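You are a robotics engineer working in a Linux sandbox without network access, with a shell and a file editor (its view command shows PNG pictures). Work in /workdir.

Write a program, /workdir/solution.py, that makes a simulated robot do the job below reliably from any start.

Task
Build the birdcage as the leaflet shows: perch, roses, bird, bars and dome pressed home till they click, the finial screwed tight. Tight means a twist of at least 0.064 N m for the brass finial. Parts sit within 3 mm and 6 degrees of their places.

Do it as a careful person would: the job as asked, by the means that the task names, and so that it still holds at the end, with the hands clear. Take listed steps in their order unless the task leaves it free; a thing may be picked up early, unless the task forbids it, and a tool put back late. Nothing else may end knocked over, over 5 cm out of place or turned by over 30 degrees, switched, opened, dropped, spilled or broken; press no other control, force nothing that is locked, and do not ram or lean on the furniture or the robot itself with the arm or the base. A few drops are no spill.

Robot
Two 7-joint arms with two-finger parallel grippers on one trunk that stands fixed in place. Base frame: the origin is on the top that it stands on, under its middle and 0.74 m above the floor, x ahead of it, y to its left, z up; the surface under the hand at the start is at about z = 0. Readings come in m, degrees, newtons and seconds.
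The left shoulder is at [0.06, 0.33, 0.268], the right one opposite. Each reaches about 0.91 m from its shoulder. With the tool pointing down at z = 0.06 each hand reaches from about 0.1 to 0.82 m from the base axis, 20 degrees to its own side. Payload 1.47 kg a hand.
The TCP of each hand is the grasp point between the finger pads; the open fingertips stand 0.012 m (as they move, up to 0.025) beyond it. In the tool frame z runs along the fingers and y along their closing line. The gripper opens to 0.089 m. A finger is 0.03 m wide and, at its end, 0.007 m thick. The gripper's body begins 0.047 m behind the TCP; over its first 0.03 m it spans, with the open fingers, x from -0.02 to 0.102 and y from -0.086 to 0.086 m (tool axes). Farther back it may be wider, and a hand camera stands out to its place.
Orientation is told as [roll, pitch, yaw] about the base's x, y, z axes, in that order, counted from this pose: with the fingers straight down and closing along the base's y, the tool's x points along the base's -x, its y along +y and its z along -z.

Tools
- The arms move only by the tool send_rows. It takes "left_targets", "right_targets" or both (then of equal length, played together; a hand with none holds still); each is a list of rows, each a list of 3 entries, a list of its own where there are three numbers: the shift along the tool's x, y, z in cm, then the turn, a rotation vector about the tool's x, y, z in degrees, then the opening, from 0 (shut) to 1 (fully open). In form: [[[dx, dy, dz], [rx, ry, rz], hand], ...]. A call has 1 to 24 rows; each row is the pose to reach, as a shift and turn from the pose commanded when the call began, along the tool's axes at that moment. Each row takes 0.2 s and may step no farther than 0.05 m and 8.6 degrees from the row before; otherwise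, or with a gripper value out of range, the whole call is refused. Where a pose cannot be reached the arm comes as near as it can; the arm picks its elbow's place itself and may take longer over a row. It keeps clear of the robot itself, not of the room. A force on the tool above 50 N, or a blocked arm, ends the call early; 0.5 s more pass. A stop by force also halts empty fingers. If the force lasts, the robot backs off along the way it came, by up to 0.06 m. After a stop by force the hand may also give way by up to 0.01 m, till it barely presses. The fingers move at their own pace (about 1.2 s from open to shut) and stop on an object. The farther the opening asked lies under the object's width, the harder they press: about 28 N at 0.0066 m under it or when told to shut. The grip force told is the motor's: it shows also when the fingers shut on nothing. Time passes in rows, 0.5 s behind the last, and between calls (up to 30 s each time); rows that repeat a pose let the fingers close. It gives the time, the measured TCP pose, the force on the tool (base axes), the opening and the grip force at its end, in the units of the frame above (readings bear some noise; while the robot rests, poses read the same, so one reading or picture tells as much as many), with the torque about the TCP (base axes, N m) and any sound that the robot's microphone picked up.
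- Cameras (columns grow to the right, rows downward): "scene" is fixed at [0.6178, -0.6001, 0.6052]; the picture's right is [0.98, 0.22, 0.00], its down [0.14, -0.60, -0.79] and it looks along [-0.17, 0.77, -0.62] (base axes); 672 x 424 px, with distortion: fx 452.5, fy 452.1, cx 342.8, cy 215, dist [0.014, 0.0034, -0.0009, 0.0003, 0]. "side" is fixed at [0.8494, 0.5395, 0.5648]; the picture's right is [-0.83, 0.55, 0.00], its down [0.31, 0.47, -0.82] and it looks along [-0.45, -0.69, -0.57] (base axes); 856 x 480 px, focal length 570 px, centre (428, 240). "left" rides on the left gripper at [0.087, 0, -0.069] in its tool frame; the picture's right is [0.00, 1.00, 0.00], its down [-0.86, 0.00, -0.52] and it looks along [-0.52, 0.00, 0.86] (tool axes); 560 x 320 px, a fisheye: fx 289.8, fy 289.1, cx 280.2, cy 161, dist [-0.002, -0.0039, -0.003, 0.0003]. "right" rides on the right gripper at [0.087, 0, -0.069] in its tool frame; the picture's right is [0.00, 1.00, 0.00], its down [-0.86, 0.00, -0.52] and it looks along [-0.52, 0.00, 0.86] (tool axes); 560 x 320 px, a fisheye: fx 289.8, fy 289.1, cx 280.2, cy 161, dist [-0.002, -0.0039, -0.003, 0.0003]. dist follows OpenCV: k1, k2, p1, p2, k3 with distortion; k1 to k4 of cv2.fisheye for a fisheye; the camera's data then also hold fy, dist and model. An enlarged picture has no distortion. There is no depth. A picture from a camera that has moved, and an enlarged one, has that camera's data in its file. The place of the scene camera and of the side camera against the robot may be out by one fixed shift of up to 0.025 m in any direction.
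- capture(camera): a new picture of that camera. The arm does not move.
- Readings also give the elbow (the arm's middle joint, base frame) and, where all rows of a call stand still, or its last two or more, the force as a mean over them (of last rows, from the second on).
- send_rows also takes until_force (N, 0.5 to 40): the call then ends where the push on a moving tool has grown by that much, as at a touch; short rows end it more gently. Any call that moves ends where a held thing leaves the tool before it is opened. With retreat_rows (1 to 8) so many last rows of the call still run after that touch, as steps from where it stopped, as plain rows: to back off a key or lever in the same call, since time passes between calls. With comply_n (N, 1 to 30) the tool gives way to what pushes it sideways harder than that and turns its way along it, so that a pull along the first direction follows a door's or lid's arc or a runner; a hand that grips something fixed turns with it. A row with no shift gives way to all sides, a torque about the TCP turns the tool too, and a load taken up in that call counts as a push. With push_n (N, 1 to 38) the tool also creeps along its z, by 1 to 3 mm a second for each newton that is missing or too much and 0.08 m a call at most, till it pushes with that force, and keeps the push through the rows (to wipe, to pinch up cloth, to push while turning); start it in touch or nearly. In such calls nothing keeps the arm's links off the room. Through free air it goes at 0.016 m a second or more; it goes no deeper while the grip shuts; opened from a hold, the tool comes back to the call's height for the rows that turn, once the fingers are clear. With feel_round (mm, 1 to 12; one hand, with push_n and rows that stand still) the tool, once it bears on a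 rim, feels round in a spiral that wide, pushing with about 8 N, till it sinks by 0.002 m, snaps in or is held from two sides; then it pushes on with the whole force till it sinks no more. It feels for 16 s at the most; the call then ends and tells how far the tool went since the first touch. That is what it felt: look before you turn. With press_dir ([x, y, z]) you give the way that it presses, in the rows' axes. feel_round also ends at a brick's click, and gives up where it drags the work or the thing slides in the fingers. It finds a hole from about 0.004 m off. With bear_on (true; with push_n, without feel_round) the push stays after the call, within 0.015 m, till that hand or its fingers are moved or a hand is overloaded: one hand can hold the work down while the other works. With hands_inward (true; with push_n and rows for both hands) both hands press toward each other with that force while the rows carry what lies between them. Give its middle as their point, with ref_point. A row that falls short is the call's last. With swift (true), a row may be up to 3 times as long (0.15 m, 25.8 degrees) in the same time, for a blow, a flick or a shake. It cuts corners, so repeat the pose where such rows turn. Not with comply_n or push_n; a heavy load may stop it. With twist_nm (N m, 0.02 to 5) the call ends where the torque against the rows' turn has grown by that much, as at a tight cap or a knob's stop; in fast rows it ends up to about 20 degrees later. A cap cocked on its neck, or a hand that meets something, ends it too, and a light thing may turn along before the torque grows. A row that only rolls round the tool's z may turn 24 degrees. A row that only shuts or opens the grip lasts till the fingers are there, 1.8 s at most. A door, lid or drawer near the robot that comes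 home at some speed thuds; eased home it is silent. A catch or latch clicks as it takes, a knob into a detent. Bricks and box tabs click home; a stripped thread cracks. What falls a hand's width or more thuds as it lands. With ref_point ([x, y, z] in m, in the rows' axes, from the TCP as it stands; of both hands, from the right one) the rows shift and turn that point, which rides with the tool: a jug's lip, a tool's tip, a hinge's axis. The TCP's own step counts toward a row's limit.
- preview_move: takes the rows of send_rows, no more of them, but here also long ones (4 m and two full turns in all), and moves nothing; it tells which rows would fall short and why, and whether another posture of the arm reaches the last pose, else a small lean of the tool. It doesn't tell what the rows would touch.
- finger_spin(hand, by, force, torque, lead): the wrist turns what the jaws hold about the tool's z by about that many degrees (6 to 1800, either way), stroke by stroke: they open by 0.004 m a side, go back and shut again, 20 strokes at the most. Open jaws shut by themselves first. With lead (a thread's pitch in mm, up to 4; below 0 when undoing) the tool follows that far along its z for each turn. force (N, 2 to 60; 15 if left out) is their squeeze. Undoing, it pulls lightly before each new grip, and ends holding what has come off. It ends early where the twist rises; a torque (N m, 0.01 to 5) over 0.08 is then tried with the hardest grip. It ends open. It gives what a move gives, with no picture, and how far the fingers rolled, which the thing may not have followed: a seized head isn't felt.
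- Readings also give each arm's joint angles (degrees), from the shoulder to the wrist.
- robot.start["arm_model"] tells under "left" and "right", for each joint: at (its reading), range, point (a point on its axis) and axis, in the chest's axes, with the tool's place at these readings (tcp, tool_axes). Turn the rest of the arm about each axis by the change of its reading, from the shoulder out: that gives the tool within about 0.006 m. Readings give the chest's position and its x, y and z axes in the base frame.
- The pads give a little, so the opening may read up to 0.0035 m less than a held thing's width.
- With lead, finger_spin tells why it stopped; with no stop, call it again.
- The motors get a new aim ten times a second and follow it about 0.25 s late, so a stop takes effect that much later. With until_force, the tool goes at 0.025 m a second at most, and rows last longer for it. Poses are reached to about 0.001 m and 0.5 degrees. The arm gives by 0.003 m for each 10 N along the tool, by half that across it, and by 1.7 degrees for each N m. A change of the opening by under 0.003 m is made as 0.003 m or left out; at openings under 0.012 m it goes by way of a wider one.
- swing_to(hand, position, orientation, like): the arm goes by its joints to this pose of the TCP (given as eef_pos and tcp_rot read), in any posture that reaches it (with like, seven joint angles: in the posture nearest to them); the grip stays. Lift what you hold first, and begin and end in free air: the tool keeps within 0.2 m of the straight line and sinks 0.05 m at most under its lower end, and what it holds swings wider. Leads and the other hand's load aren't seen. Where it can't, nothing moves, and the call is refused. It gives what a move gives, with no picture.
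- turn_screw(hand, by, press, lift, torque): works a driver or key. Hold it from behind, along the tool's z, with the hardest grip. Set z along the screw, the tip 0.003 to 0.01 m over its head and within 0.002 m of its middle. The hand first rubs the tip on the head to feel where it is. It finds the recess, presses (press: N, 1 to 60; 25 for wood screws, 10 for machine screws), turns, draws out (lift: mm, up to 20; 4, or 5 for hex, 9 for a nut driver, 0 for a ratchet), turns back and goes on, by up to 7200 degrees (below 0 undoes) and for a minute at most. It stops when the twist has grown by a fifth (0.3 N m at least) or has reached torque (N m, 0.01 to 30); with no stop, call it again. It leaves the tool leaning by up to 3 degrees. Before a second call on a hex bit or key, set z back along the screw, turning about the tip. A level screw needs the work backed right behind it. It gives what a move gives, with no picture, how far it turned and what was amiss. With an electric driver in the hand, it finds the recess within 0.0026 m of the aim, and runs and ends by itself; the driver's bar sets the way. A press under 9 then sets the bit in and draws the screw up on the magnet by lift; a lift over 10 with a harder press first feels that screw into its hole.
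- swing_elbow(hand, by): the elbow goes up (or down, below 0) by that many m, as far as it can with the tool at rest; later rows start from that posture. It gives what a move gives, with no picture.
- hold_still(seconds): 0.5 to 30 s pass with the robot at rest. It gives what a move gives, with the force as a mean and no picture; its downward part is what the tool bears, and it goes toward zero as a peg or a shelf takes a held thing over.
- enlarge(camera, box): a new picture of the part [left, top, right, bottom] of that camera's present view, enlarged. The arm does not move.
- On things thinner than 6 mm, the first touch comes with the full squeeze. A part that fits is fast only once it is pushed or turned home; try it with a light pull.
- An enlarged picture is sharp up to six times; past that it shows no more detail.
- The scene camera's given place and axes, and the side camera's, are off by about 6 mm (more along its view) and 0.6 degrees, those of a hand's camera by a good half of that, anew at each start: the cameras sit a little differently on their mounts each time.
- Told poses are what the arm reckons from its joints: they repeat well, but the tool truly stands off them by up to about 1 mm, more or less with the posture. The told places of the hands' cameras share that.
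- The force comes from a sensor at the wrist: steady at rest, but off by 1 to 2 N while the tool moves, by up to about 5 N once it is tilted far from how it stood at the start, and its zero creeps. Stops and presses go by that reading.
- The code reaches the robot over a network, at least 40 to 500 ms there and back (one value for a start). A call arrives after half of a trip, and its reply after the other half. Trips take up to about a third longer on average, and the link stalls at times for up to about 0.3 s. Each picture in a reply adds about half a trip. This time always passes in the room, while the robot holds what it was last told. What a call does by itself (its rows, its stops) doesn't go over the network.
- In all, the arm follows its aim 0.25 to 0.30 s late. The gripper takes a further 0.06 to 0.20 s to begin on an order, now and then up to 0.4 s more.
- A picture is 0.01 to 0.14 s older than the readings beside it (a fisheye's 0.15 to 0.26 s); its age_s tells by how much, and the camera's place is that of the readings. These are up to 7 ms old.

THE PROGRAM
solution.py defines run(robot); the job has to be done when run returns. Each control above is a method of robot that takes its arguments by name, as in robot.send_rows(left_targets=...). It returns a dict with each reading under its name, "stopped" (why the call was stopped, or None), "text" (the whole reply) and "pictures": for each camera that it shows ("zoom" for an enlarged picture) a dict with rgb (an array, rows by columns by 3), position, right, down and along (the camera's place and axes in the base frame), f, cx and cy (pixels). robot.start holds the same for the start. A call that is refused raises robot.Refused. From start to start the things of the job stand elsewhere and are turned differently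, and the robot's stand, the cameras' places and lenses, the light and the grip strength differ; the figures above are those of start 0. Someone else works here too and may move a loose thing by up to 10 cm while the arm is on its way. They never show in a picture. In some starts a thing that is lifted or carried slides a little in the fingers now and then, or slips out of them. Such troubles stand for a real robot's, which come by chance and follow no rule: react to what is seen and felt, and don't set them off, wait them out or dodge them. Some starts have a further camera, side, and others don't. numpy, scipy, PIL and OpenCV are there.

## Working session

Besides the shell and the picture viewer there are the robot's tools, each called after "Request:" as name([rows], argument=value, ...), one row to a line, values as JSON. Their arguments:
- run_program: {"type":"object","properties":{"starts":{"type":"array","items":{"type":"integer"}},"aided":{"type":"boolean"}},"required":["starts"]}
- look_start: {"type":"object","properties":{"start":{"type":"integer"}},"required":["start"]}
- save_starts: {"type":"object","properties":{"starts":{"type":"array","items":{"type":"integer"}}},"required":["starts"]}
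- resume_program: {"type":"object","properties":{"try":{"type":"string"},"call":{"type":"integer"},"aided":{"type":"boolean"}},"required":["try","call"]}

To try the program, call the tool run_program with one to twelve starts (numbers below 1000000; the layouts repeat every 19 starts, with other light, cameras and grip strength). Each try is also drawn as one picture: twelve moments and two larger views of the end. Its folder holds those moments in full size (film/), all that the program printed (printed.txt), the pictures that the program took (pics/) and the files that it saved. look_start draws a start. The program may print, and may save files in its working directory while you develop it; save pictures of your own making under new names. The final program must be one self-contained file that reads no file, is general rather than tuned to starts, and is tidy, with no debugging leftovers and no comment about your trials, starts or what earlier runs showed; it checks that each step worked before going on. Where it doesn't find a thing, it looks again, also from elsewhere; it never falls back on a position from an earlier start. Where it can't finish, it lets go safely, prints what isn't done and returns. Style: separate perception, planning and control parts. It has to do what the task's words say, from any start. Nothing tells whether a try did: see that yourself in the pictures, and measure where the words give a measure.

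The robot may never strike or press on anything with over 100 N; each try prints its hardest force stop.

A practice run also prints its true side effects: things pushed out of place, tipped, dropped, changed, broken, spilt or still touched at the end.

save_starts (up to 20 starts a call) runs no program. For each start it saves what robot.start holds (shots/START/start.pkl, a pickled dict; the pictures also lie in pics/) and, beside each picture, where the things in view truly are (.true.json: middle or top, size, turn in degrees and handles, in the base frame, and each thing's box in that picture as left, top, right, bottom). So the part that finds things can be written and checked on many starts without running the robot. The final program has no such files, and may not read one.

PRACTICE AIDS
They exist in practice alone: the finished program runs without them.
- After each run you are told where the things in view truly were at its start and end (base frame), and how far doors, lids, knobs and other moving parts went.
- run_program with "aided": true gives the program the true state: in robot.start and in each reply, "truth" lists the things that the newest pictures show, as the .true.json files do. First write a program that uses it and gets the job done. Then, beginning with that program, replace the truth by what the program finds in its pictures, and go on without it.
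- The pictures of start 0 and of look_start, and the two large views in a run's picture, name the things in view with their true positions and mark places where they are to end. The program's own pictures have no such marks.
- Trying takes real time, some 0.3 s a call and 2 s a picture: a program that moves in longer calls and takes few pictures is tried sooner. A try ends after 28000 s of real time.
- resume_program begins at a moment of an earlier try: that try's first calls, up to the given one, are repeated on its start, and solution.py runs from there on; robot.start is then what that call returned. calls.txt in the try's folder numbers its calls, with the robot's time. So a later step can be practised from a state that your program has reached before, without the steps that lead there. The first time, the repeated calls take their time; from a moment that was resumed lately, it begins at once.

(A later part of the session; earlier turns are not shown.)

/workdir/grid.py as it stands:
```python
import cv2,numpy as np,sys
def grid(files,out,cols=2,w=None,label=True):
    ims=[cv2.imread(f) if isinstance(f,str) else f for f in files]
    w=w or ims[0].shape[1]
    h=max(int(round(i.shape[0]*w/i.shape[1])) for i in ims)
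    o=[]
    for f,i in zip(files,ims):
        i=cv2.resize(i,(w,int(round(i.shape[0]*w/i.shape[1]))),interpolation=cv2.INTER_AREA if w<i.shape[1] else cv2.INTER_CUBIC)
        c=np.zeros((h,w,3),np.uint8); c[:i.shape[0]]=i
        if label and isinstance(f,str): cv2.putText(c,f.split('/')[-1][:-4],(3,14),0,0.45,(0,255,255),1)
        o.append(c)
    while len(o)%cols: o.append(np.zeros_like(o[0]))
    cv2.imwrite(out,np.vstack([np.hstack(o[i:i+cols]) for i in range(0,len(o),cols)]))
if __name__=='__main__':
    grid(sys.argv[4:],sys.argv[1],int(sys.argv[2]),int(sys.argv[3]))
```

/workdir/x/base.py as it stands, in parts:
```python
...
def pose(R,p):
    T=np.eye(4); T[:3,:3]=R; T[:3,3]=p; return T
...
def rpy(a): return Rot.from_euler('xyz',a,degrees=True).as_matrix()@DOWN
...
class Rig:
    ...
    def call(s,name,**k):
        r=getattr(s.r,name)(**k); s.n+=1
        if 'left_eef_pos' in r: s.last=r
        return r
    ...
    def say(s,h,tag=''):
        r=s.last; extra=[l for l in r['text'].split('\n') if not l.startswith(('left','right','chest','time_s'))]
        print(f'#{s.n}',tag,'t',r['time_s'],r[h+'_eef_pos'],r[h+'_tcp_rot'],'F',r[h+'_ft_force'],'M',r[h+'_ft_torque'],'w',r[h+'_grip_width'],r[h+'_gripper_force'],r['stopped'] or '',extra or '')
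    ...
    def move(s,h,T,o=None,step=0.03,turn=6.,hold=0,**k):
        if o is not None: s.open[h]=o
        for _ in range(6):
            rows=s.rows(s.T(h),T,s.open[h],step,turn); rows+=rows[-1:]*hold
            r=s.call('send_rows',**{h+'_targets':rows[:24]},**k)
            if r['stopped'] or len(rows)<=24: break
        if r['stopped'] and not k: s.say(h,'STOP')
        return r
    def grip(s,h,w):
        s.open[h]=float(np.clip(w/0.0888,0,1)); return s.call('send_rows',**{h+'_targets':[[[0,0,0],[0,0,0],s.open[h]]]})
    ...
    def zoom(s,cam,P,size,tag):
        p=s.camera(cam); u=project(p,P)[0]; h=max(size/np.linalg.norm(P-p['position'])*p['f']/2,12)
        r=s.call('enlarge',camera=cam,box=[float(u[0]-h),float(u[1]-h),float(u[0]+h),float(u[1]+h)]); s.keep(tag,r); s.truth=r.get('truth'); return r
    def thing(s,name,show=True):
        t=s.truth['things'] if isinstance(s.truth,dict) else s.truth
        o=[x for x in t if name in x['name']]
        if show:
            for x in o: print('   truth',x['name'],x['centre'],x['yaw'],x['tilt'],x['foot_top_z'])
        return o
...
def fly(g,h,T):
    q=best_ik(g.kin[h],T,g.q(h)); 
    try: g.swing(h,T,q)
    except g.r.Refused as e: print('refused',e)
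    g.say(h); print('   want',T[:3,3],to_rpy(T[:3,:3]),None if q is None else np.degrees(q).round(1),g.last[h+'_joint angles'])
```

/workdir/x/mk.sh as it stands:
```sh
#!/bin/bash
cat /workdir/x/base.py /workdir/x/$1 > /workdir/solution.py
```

View /workdir/v/a.png

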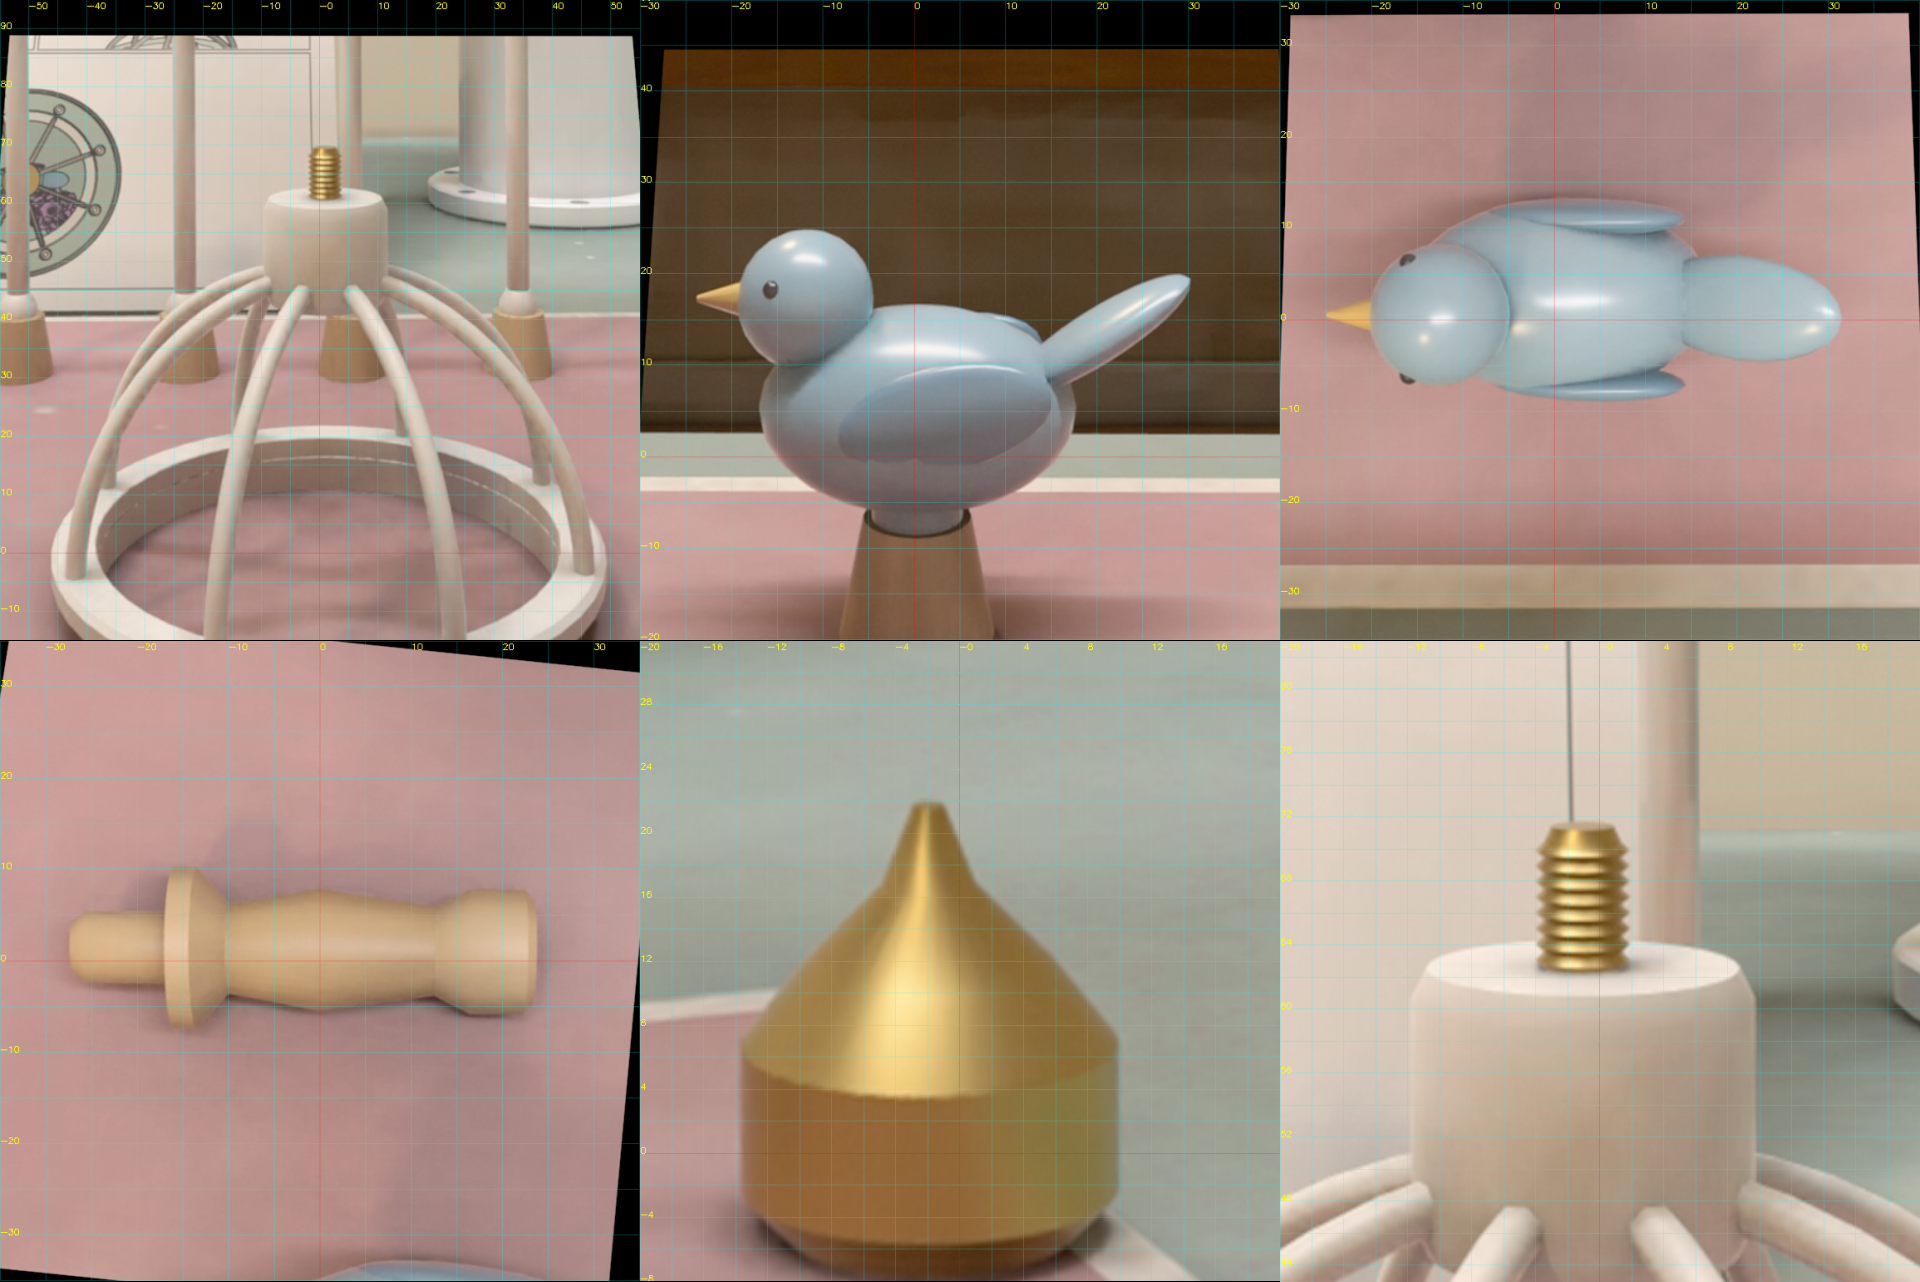

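```bash
cd /workdir/x; cat >> base.py <<'E'
def tip(w): return 0.012+np.sqrt(0.055**2-(0.035465-(0.0888-w)/2)**2)-0.042039
def vert(x,y,ztip,w,yaw): return pose(rpy([0,0,yaw]),[x,y,ztip+tip(w)])
def shift(T,v): T=T.copy(); T[:3,3]+=v; return T
def settle(g,h,T):
    g.move(h,T,hold=1)
    if np.linalg.norm(g.T(h)[:3,3]-T[:3,3])>0.0003: g.move(h,T,hold=1)
def step(g,h,v,n=1,**k):
    d=g.T(h)[:3,:3].T@np.array(v,float)
    r=g.call('send_rows',**{h+'_targets':[[list(map(float,d*100*i/n)),[0,0,0],g.open[h]] for i in range(1,n+1)]},**k); return r
def pick(g,h,x,y,ztip,w,yaw,wo=None,up=0.06,fl=True):
    T=vert(x,y,ztip,w,yaw); g.grip(h,wo or w+0.016)
    if fl: fly(g,h,shift(T,[0,0,max(0.06,0.2-T[2,3])]))
    g.move(h,shift(T,[0,0,0.01])); settle(g,h,T); g.grip(h,0); g.say(h,'gripped'); g.move(h,shift(T,[0,0,up])); g.say(h,'lifted'); return T
E
cat > e3.py <<'E'
def run(robot):
    g=Rig(robot); h='right'
    fly(g,'left',pose(rpy([0,0,90]),[0.45,0.38,0.30]))
    def insert(T,name,w,n=14,pre=0.014,dz=0.001,F=30):
        g.move(h,shift(T,[0,0,max(0.05,g.T(h)[2,3]-T[2,3])])); g.move(h,shift(T,[0,0,pre+0.005])); settle(g,h,shift(T,[0,0,pre])); g.say(h,'above')
        g.zoom('side',T[:3,3]-[0,0,0.03],0.12,name+'0'); g.thing(name.rstrip('12'))
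        for i in range(n):
            step(g,h,[0,0,-dz*(2 if i<3 else 1)]); r=g.last
            print('   ',name,((g.T(h)[:3,3]-T[:3,3])*1000).round(1),r[h+'_ft_force'],r[h+'_ft_torque'],r[h+'_grip_width'],[l for l in r['text'].split('\n') if not l.startswith(('left','right','chest','time_s'))])
            if abs(r[h+'_ft_force'][2])>F: break
        g.grip(h,w+0.012); g.move(h,shift(T,[0,0,0.06])); g.zoom('side',T[:3,3]-[0,0,0.03],0.12,name+'1'); g.thing(name.rstrip('12'))
    T=pick(g,h,0.525,-0.085,0.050,0.014,-90)
    insert(vert(0.38,0,0.053,0.014,-90),'perch',0.014,n=18)
    T=pick(g,h,0.555,-0.017,0.017,0.03,-90)
    insert(vert(0.3995,-0.0205,0.017+0.017-0.008,0.03,-135),'rose',0.026,n=16)
    T=pick(g,h,0.345,-0.125,0.112,0.012,-90)
    a=np.radians(-112.5); insert(vert(0.38+0.051*np.cos(a),0.051*np.sin(a),0.112+0.002,0.012,-90),'bar',0.012,n=20)
E
./mk.sh e3.py
```

```text
(no output)
```

Request:
run_program(starts=[18], aided=true)

```text
start 18: the program ran to its end; ended at 109 s after 85 calls; force stops 1, the hardest at 63 N; side effects: bc rose broken; picture: runs/006_start18/film.png
truly, at the start (base frame, m): green cage ring middle [0.475, -0.205, 0.024], turned 90.0 degrees; turned perch middle [0.525, -0.085, 0.041], turned 90.0 degrees; china bluebird middle [0.484, -0.092, 0.021], turned 80.0 degrees; mauve paper rose middle [0.555, -0.017, 0.022], turned -115.0 degrees; mauve paper rose middle [0.56, 0.142, 0.022], turned -123.0 degrees; cage bar middle [0.345, -0.125, 0.076], turned 90.0 degrees; cage bar middle [0.345, -0.17, 0.076], turned 90.0 degrees; cage bar middle [0.345, -0.215, 0.076], turned 90.0 degrees; cage bar middle [0.345, -0.26, 0.076], turned 90.0 degrees; cage bar middle [0.345, 0.125, 0.076],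 turned 90.0 degrees; cage bar middle [0.345, 0.17, 0.076], turned 90.0 degrees; cage bar middle [0.345, 0.215, 0.076], turned 90.0 degrees; cage bar middle [0.345, 0.26, 0.076], turned 90.0 degrees; wire dome middle [0.424, 0.169, 0.05], turned -88.0 degrees; brass finial middle [0.532, 0.259, 0.025], turned -168.0 degrees; green cage plinth middle [0.38, 0.0, 0.02], turned 90.0 degrees
truly, at the end (base frame, m): green cage ring middle [0.475, -0.205, 0.024], turned 90.0 degrees; turned perch middle [0.378, 0.007, 0.043], turned 90.0 degrees; china bluebird middle [0.484, -0.092, 0.021], turned 80.0 degrees; mauve paper rose middle [0.406, -0.017, 0.038], turned -164.0 degrees; mauve paper rose middle [0.561, 0.143, 0.022], turned -123.0 degrees; cage bar middle [0.361, -0.045, 0.088], turned 90.0 degrees; cage bar middle [0.345, -0.17, 0.076], turned 90.0 degrees; cage bar middle [0.345, -0.215, 0.076], turned 90.0 degrees; cage bar middle [0.345, -0.26, 0.076], turned 90.0 degrees; cage bar middle [0.345, 0.125, 0.076], turned 90.0 degrees; cage bar middle [0.345, 0.17, 0.076], turned 90.0 degrees; cage bar middle [0.345, 0.215, 0.076], turned 90.0 degrees; cage bar middle [0.345, 0.26, 0.076], turned 90.0 degrees; wire dome middle [0.424, 0.169, 0.05], turned -88.0 degrees; brass finial middle [0.532, 0.259, 0.025], turned -168.0 degrees; green cage plinth middle [0.378, 0.007, 0.02], turned 90.0 degrees
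 0.0] 0.012 ['stops so far: 1, the hardest at 63 N']
    bar [ 0.2  0.7 10.5] [-0.1, -0.4, 6.8] [-0.03, -0.13, -0.01] 0.012 ['stops so far: 1, the hardest at 63 N']
    bar [ 0.7  1.3 10.4] [-0.5, 0.1, 5.4] [-0.03, 0.03, -0.02] 0.012 ['stops so far: 1, the hardest at 63 N']
    bar [ 0.8  1.5 10.4] [-0.6, -0.5, 8.4] [-0.02, -0.06, 0.0] 0.012 ['stops so far: 1, the hardest at 63 N']
    bar [ 1.1  2.2 10.2] [-0.5, -0.4, 8.5] [-0.03, 0.08, 0.0] 0.012 ['stops so far: 1, the hardest at 63 N']
    bar [ 0.9  2.4 10.1] [-0.2, 0.1, 8.0] [-0.02, 0.16, 0.02] 0.012 ['stops so far: 1, the hardest at 63 N']
    bar [1.8 3.  9.4] [-0.1, 0.5, 9.9] [-0.06, 0.18, 0.01] 0.012 ['stops so far: 1, the hardest at 63 N']
    bar [1.2 2.6 8.2] [-0.3, 0.2, 10.1] [-0.11, 0.12, 0.01] 0.012 ['stops so far: 1, the hardest at 63 N']
    bar [0.9 2.8 7.3] [-0.2, 0.3, 10.1] [0.04, -0.08, 0.0] 0.012 ['stops so far: 1, the hardest at 63 N']
    bar [1.5 2.6 6.7] [0.0, 0.2, 7.6] [-0.07, 0.08, -0.02] 0.0115 ['stops so far: 1, the hardest at 63 N']
    bar [1.  2.8 5.9] [-0.5, -0.2, 14.3] [0.04, -0.03, 0.0] 0.0115 ['stops so far: 1, the hardest at 63 N']
    bar [0.9 2.9 4.6] [-0.6, -0.3, 13.2] [0.06, -0.05, 0.02] 0.0115 ['stops so far: 1, the hardest at 63 N']
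    bar [1.6 2.5 3.8] [-0.6, -1.1, 15.1] [0.07, 0.01, 0.01] 0.0115 ['stops so far: 1, the hardest at 63 N']
    bar [0.7 2.8 3.1] [0.6, 0.5, 7.5] [-0.04, 0.23, -0.01] 0.0115 ['stops so far: 1, the hardest at 63 N']
    bar [1.7 3.6 2.3] [-0.4, -0.2, 14.4] [0.01, 0.04, 0.0] 0.0115 ['stops so far: 1, the hardest at 63 N']
    bar [1.3 2.7 1. ] [-0.5, 0.0, 12.5] [0.05, -0.04, 0.0] 0.0115 ['stops so far: 1, the hardest at 63 N']
    bar [1.  2.8 0. ] [-0.7, -0.2, 13.2] [0.05, -0.08, 0.01] 0.0115 ['stops so far: 1, the hardest at 63 N']
    bar [ 0.7  2.7 -0.9] [0.2, 0.1, 7.9] [-0.1, 0.09, -0.02] 0.0115 ['stops so far: 1, the hardest at 63 N']
    bar [ 1.4  3.3 -2.2] [-0.6, -0.7, 15.3] [0.07, -0.01, 0.0] 0.0115 ['stops so far: 1, the hardest at 63 N']
   truth cage bar [0.361, -0.045, 0.088] 90.0 1 [0.028, 0.148]
   truth cage bar [0.345, -0.17, 0.076] 90.0 0 [0.016, 0.136]
   truth cage bar [0.345, -0.215, 0.076] 90.0 0 [0.016, 0.136]
   truth cage bar [0.345, -0.26, 0.076] 90.0 0 [0.016, 0.136]
   truth cage bar [0.345, 0.125, 0.076] 90.0 0 [0.016, 0.136]
   truth cage bar [0.345, 0.17, 0.076] 90.0 0 [0.016, 0.136]
   truth cage bar [0.345, 0.215, 0.076] 90.0 0 [0.016, 0.136]
   truth cage bar [0.345, 0.26, 0.076] 90.0 0 [0.016, 0.136]
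```

```bash
cd /workdir; R=$(ls -d runs/* | tail -1); grep -v "want\|truth cage bar \[0.345" $R/printed.txt | cut -c1-220; python3 grid.py v/a.png 3 600 $R/{perch,rose,bar}0.png $R/{perch,rose,bar}1.png
```

```text
#1  t 1.9 [0.4496, 0.3806, 0.3] [-0.3, 0.2, 90.3] F [0.0, 0.1, -0.1] M [-0.02, -0.01, 0.0] w 0.0888 0.1  
#3  t 6.5 [0.5253, -0.0847, 0.1998] [-0.2, 0.1, -90.1] F [0.0, 0.1, -0.2] M [-0.01, -0.01, 0.01] w 0.0304 0.0  
#7 gripped t 12.5 [0.5254, -0.085, 0.0744] [0.4, 0.0, -90.0] F [0.3, -0.1, 0.2] M [0.01, 0.06, 0.0] w 0.0137 27.7  
#8 lifted t 14.0 [0.5256, -0.0852, 0.1354] [-0.1, 0.1, -90.1] F [0.1, -0.2, 0.0] M [0.03, 0.02, -0.01] w 0.0137 27.8  
#12 above t 20.0 [0.38, -0.0008, 0.0919] [0.1, -0.4, -89.6] F [0.3, -0.1, -0.3] M [0.01, 0.05, 0.01] w 0.0137 27.9  
   truth turned perch [0.38, -0.001, 0.058] 90.0 0 [0.032, 0.084]
    perch [ 0.  -0.9 11.7] [0.5, 0.0, -0.1] [0.0, 0.07, 0.0] 0.0137 []
    perch [ 0.2 -0.8  9.6] [-0.4, 0.0, -0.3] [0.0, -0.05, 0.01] 0.0137 []
    perch [ 0.3 -0.4  8.2] [0.5, 0.9, 0.5] [0.02, 0.05, 0.01] 0.0137 []
    perch [ 0.1 -0.8  7.1] [0.1, -0.1, -0.3] [0.01, 0.02, 0.01] 0.0137 []
    perch [ 0.5 -0.6  6.2] [0.0, -0.5, 0.0] [0.08, 0.0, 0.0] 0.0137 []
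    perch [ 0.1 -0.5  5. ] [0.1, -0.1, 0.2] [0.02, 0.01, 0.01] 0.0137 []
    perch [ 0.4 -0.6  3.9] [0.4, -0.6, -0.3] [0.1, 0.06, 0.0] 0.0137 []
    perch [ 0.3 -0.6  3. ] [0.3, -0.3, 0.0] [0.06, 0.05, 0.0] 0.0137 []
    perch [ 0.3 -0.5  1.7] [0.4, -0.3, -0.3] [0.05, 0.07, 0.0] 0.0137 []
    perch [ 0.2 -0.6  0.9] [0.3, 0.0, -0.3] [0.01, 0.04, 0.01] 0.0137 []
    perch [ 0.3 -0.7 -0.3] [0.5, -0.1, -0.3] [0.02, 0.06, 0.01] 0.0137 []
    perch [ 0.4 -0.5 -0.4] [0.1, -0.3, 1.9] [0.01, 0.06, 0.0] 0.0137 []
    perch [ 0.6 -0.4 -0.4] [-0.5, -0.9, 4.5] [-0.01, 0.06, 0.0] 0.0137 []
    perch [ 0.7 -0.3 -0.4] [-0.2, -0.6, 4.3] [0.0, 0.07, 0.01] 0.0137 []
    perch [ 0.6  0.1 -0.3] [-0.7, -1.0, 8.0] [-0.04, 0.11, 0.0] 0.0137 []
    perch [ 0.6  0.2 -0.3] [-0.4, -1.0, 8.1] [0.0, 0.13, 0.01] 0.0137 []
    perch [ 0.7  0.4 -0.4] [-1.0, -1.6, 10.0] [-0.03, 0.14, 0.0] 0.0137 []
    perch [ 1.   1.1 -0.9] [-1.5, -1.6, 11.6] [-0.04, 0.13, 0.0] 0.0139 []
   truth turned perch [0.38, -0.001, 0.044] 90.0 0 [0.018, 0.069]
#36  t 47.2 [0.5555, -0.0176, 0.1994] [-0.4, 0.0, -90.1] F [0.1, -0.1, -0.4] M [0.02, 0.02, 0.0] w 0.0456 0.1  
#40 gripped t 53.4 [0.5536, -0.0139, 0.0476] [-0.1, -0.3, -89.9] F [-8.4, -2.2, 20.8] M [-0.09, 0.36, -0.01] w 0.03 27.6  
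#41 lifted t 54.8 [0.5549, -0.0207, 0.0901] [0.1, -0.2, -90.2] F [-0.1, 0.4, 0.3] M [-0.05, -0.01, 0.0] w 0.0293 14.0  
#44 STOP t 59.8 [0.4044, -0.0164, 0.0846] [-1.5, 1.0, -134.5] F [-0.4, -2.0, 4.1] M [0.15, 0.19, 0.05] w 0.0283 28.0 stopped in row 2 (right hand): the force on the tool passed its limit at 63 N (the readings are from af
#45 above t 61.1 [0.4048, -0.0161, 0.0842] [-1.6, 1.5, -134.6] F [-2.9, -5.7, 36.3] M [0.54, 0.79, 0.23] w 0.0283 27.8  ['stops so far: 1, the hardest at 63 N']
   truth mauve paper rose [0.405, -0.015, 0.059] -162.0 3 [0.047, 0.071]
   truth mauve paper rose [0.561, 0.142, 0.022] -123.0 0 [0.011, 0.034]
    rose [ 5.5  4.7 33.4] [-3.7, -7.1, 39.7] [0.64, 0.86, 0.24] 0.0283 ['stops so far: 1, the hardest at 63 N']
   truth mauve paper rose [0.406, -0.017, 0.038] -164.0 36 [0.015, 0.06]
   truth mauve paper rose [0.561, 0.143, 0.022] -123.0 0 [0.011, 0.034]
#52  t 70.2 [0.3451, -0.125, 0.2001] [0.2, 0.1, -89.9] F [0.3, -0.4, -0.1] M [0.06, 0.04, 0.01] w 0.0281 0.0  ['stops so far: 1, the hardest at 63 N']
#56 gripped t 75.9 [0.3454, -0.1242, 0.1374] [0.2, 0.2, -90.0] F [0.3, -0.1, 0.3] M [0.01, 0.01, 0.0] w 0.012 27.3  ['stops so far: 1, the hardest at 63 N']
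#57 lifted t 77.2 [0.3448, -0.1262, 0.1968] [-0.1, -0.1, -90.0] F [0.1, -0.5, 0.1] M [0.07, 0.01, 0.0] w 0.012 27.6  ['stops so far: 1, the hardest at 63 N']
#61 above t 82.7 [0.3604, -0.0467, 0.153] [0.1, 0.1, -89.9] F [0.0, 0.0, -0.3] M [0.0, 0.01, 0.0] w 0.012 27.6  ['stops so far: 1, the hardest at 63 N']
   truth cage bar [0.361, -0.046, 0.092] 90.0 0 [0.032, 0.152]
    bar [ 0.1  1.1 11.6] [0.2, -0.1, -0.1] [0.02, 0.03, 0.0] 0.012 ['stops so far: 1, the hardest at 63 N']
    bar [ 0.5  1.  10.5] [-0.3, 0.0, 1.4] [0.0, -0.04, 0.0] 0.012 ['stops so far: 1, the hardest at 63 N']
    bar [ 0.2  0.7 10.5] [-0.1, -0.4, 6.8] [-0.03, -0.13, -0.01] 0.012 ['stops so far: 1, the hardest at 63 N']
    bar [ 0.7  1.3 10.4] [-0.5, 0.1, 5.4] [-0.03, 0.03, -0.02] 0.012 ['stops so far: 1, the hardest at 63 N']
    bar [ 0.8  1.5 10.4] [-0.6, -0.5, 8.4] [-0.02, -0.06, 0.0] 0.012 ['stops so far: 1, the hardest at 63 N']
    bar [ 1.1  2.2 10.2] [-0.5, -0.4, 8.5] [-0.03, 0.08, 0.0] 0.012 ['stops so far: 1, the hardest at 63 N']
    bar [ 0.9  2.4 10.1] [-0.2, 0.1, 8.0] [-0.02, 0.16, 0.02] 0.012 ['stops so far: 1, the hardest at 63 N']
    bar [1.8 3.  9.4] [-0.1, 0.5, 9.9] [-0.06, 0.18, 0.01] 0.012 ['stops so far: 1, the hardest at 63 N']
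    bar [1.2 2.6 8.2] [-0.3, 0.2, 10.1] [-0.11, 0.12, 0.01] 0.012 ['stops so far: 1, the hardest at 63 N']
    bar [0.9 2.8 7.3] [-0.2, 0.3, 10.1] [0.04, -0.08, 0.0] 0.012 ['stops so far: 1, the hardest at 63 N']
    bar [1.5 2.6 6.7] [0.0, 0.2, 7.6] [-0.07, 0.08, -0.02] 0.0115 ['stops so far: 1, the hardest at 63 N']
    bar [1.  2.8 5.9] [-0.5, -0.2, 14.3] [0.04, -0.03, 0.0] 0.0115 ['stops so far: 1, the hardest at 63 N']
    bar [0.9 2.9 4.6] [-0.6, -0.3, 13.2] [0.06, -0.05, 0.02] 0.0115 ['stops so far: 1, the hardest at 63 N']
    bar [1.6 2.5 3.8] [-0.6, -1.1, 15.1] [0.07, 0.01, 0.01] 0.0115 ['stops so far: 1, the hardest at 63 N']
    bar [0.7 2.8 3.1] [0.6, 0.5, 7.5] [-0.04, 0.23, -0.01] 0.0115 ['stops so far: 1, the hardest at 63 N']
    bar [1.7 3.6 2.3] [-0.4, -0.2, 14.4] [0.01, 0.04, 0.0] 0.0115 ['stops so far: 1, the hardest at 63 N']
    bar [1.3 2.7 1. ] [-0.5, 0.0, 12.5] [0.05, -0.04, 0.0] 0.0115 ['stops so far: 1, the hardest at 63 N']
    bar [1.  2.8 0. ] [-0.7, -0.2, 13.2] [0.05, -0.08, 0.01] 0.0115 ['stops so far: 1, the hardest at 63 N']
    bar [ 0.7  2.7 -0.9] [0.2, 0.1, 7.9] [-0.1, 0.09, -0.02] 0.0115 ['stops so far: 1, the hardest at 63 N']
    bar [ 1.4  3.3 -2.2] [-0.6, -0.7, 15.3] [0.07, -0.01, 0.0] 0.0115 ['stops so far: 1, the hardest at 63 N']
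   truth cage bar [0.361, -0.045, 0.088] 90.0 1 [0.028, 0.148]
```

View /workdir/v/a.png

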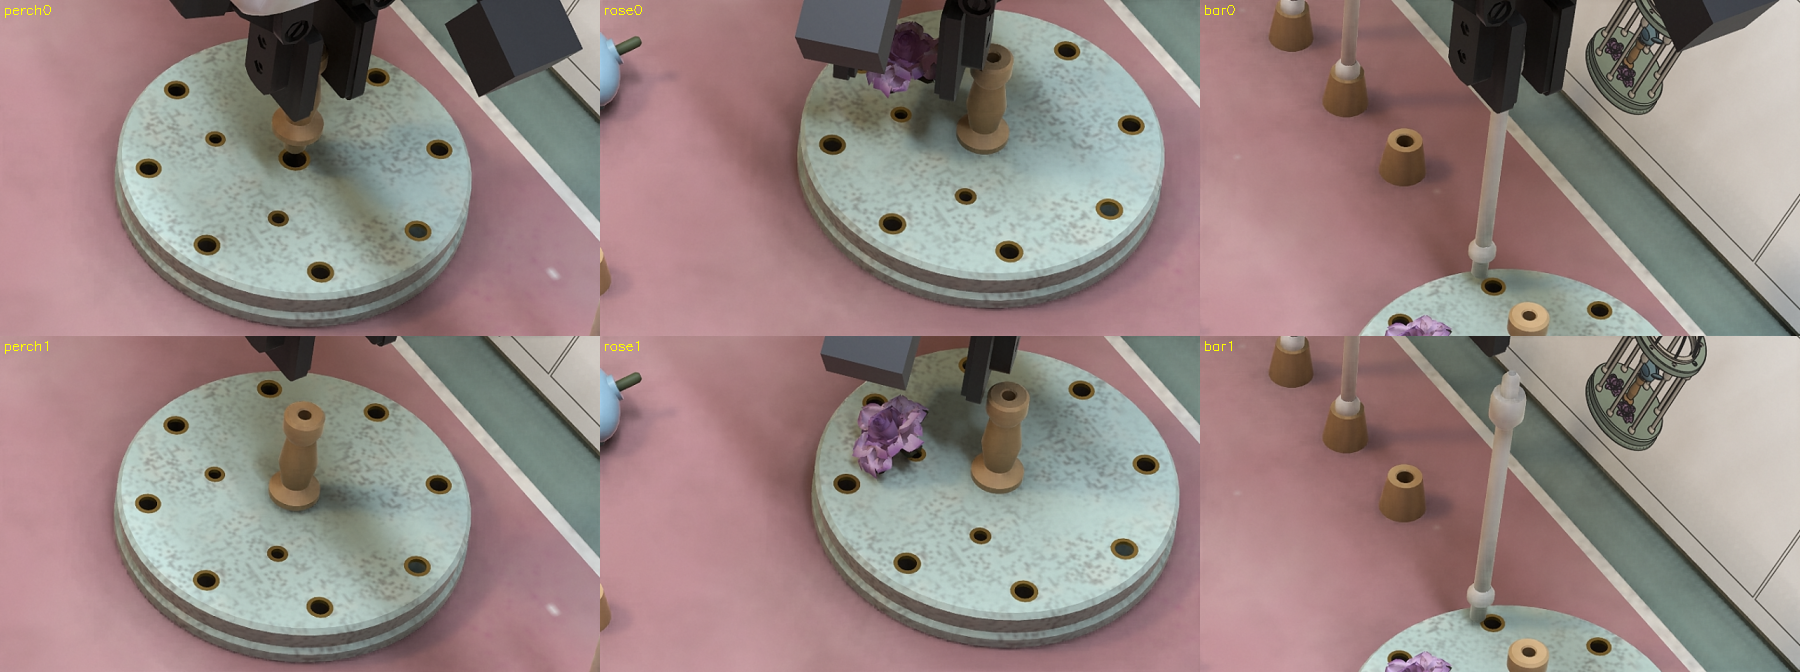

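```bash
cd /workdir/x; cat >> base.py <<'E'
def extra(r): return [l for l in r['text'].split('\n') if not l.startswith(('left','right','chest','time_s'))]
def push(g,h,F,n=4,**k):
    r=g.call('send_rows',**{h+'_targets':[[[0,0,0],[0,0,0],g.open[h]]]*n},push_n=F,**k); g.say(h,f'push{F}'); return r
E
cat > e3.py <<'E'
import os
def run(robot):
    g=Rig(robot); h='right'; print(os.getcwd())
    tr={t['name']:t for t in robot.start['truth']}
    fly(g,'left',pose(rpy([0,0,90]),[0.45,0.38,0.30]))
    def above(T,name,pre=0.014):
        g.move(h,shift(T,[0,0,max(0.05,g.T(h)[2,3]-T[2,3])])); g.move(h,shift(T,[0,0,pre+0.005])); settle(g,h,shift(T,[0,0,pre])); g.say(h,'above')
    def leave(T,name,w):
        g.grip(h,w+0.012); g.move(h,shift(T,[0,0,0.06])); g.zoom('side',T[:3,3]-[0,0,0.03],0.12,name+'1'); g.thing(name)
    if tr['turned perch']['tilt']==0:
        pick(g,h,0.525,-0.085,0.050,0.014,-90)
        T=vert(0.38,0,0.053,0.014,-90); above(T,'perch')
        step(g,h,[0,0,-0.02],10,until_force=3); g.say(h,'touch')
        for F in (6,10,14,18,22): push(g,h,F)
        step(g,h,[0,0,0.004],4); g.say(h,'pull')
        leave(T,'perch',0.014)
        g.grip(h,0); g.move(h,vert(0.38,0,0.075,0,-90)); step(g,h,[0,0,-0.02],10,until_force=3); g.say(h,'touch')
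        for F in (10,16,22,28): push(g,h,F)
        g.move(h,vert(0.38,0,0.1,0,-90)); g.zoom('side',np.array([0.38,0,0.04]),0.12,'p2'); g.thing('perch'); g.thing('plinth')
        pick(g,h,0.345,-0.125,0.112,0.012,-90)
        a=np.radians(-112.5); T=vert(0.38+0.051*np.cos(a),0.051*np.sin(a),0.112+0.002,0.012,-90); above(T,'bar')
        step(g,h,[0,0,-0.02],10,until_force=3); g.say(h,'touch')
        for F in (6,9,12,15): push(g,h,F)
        step(g,h,[0,0,0.004],4); g.say(h,'pull')
        leave(T,'bar',0.012)
    else:
        ro=[t for t in robot.start['truth'] if 'rose' in t['name'] and t['centre'][1]>0.11][0]; print(ro)
        h='left'; x,y,_=ro['centre']; fly(g,'right',pose(rpy([0,0,-90]),[0.45,-0.38,0.30]))
        T=vert(x,y,ro['foot_top_z'][0]+0.008,0.03,90); g.grip(h,0.046); fly(g,h,shift(T,[0,0,0.1])); g.move(h,shift(T,[0,0,0.01])); settle(g,h,T)
        soft=abs(ro['centre'][1]-0.116)<0.002
        for w in ((0.036,0.033,0.030,0.027) if soft else (0,)):
            g.grip(h,w); g.say(h,f'grip {w}')
        g.move(h,shift(T,[0,0,0.05])); g.say(h,'lift'); g.zoom(h,g.T(h)[:3,3]-[0,0,0.02],0.06,'held');g.thing('rose')
        T=vert(0.38+0.0195,0.0205,0.020+0.008,0.03,45); above(T,'rose')
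        g.zoom('side',T[:3,3]-[0,0,0.02],0.08,'rose0')
        step(g,h,[0,0,-0.02],10,until_force=2); g.say(h,'touch')
        for F in (4,7,10): push(g,h,F)
        step(g,h,[0,0,0.003],4); g.say(h,'pull')
        leave(T,'rose',0.03)
E
./mk.sh e3.py
```

```text
(no output)
```

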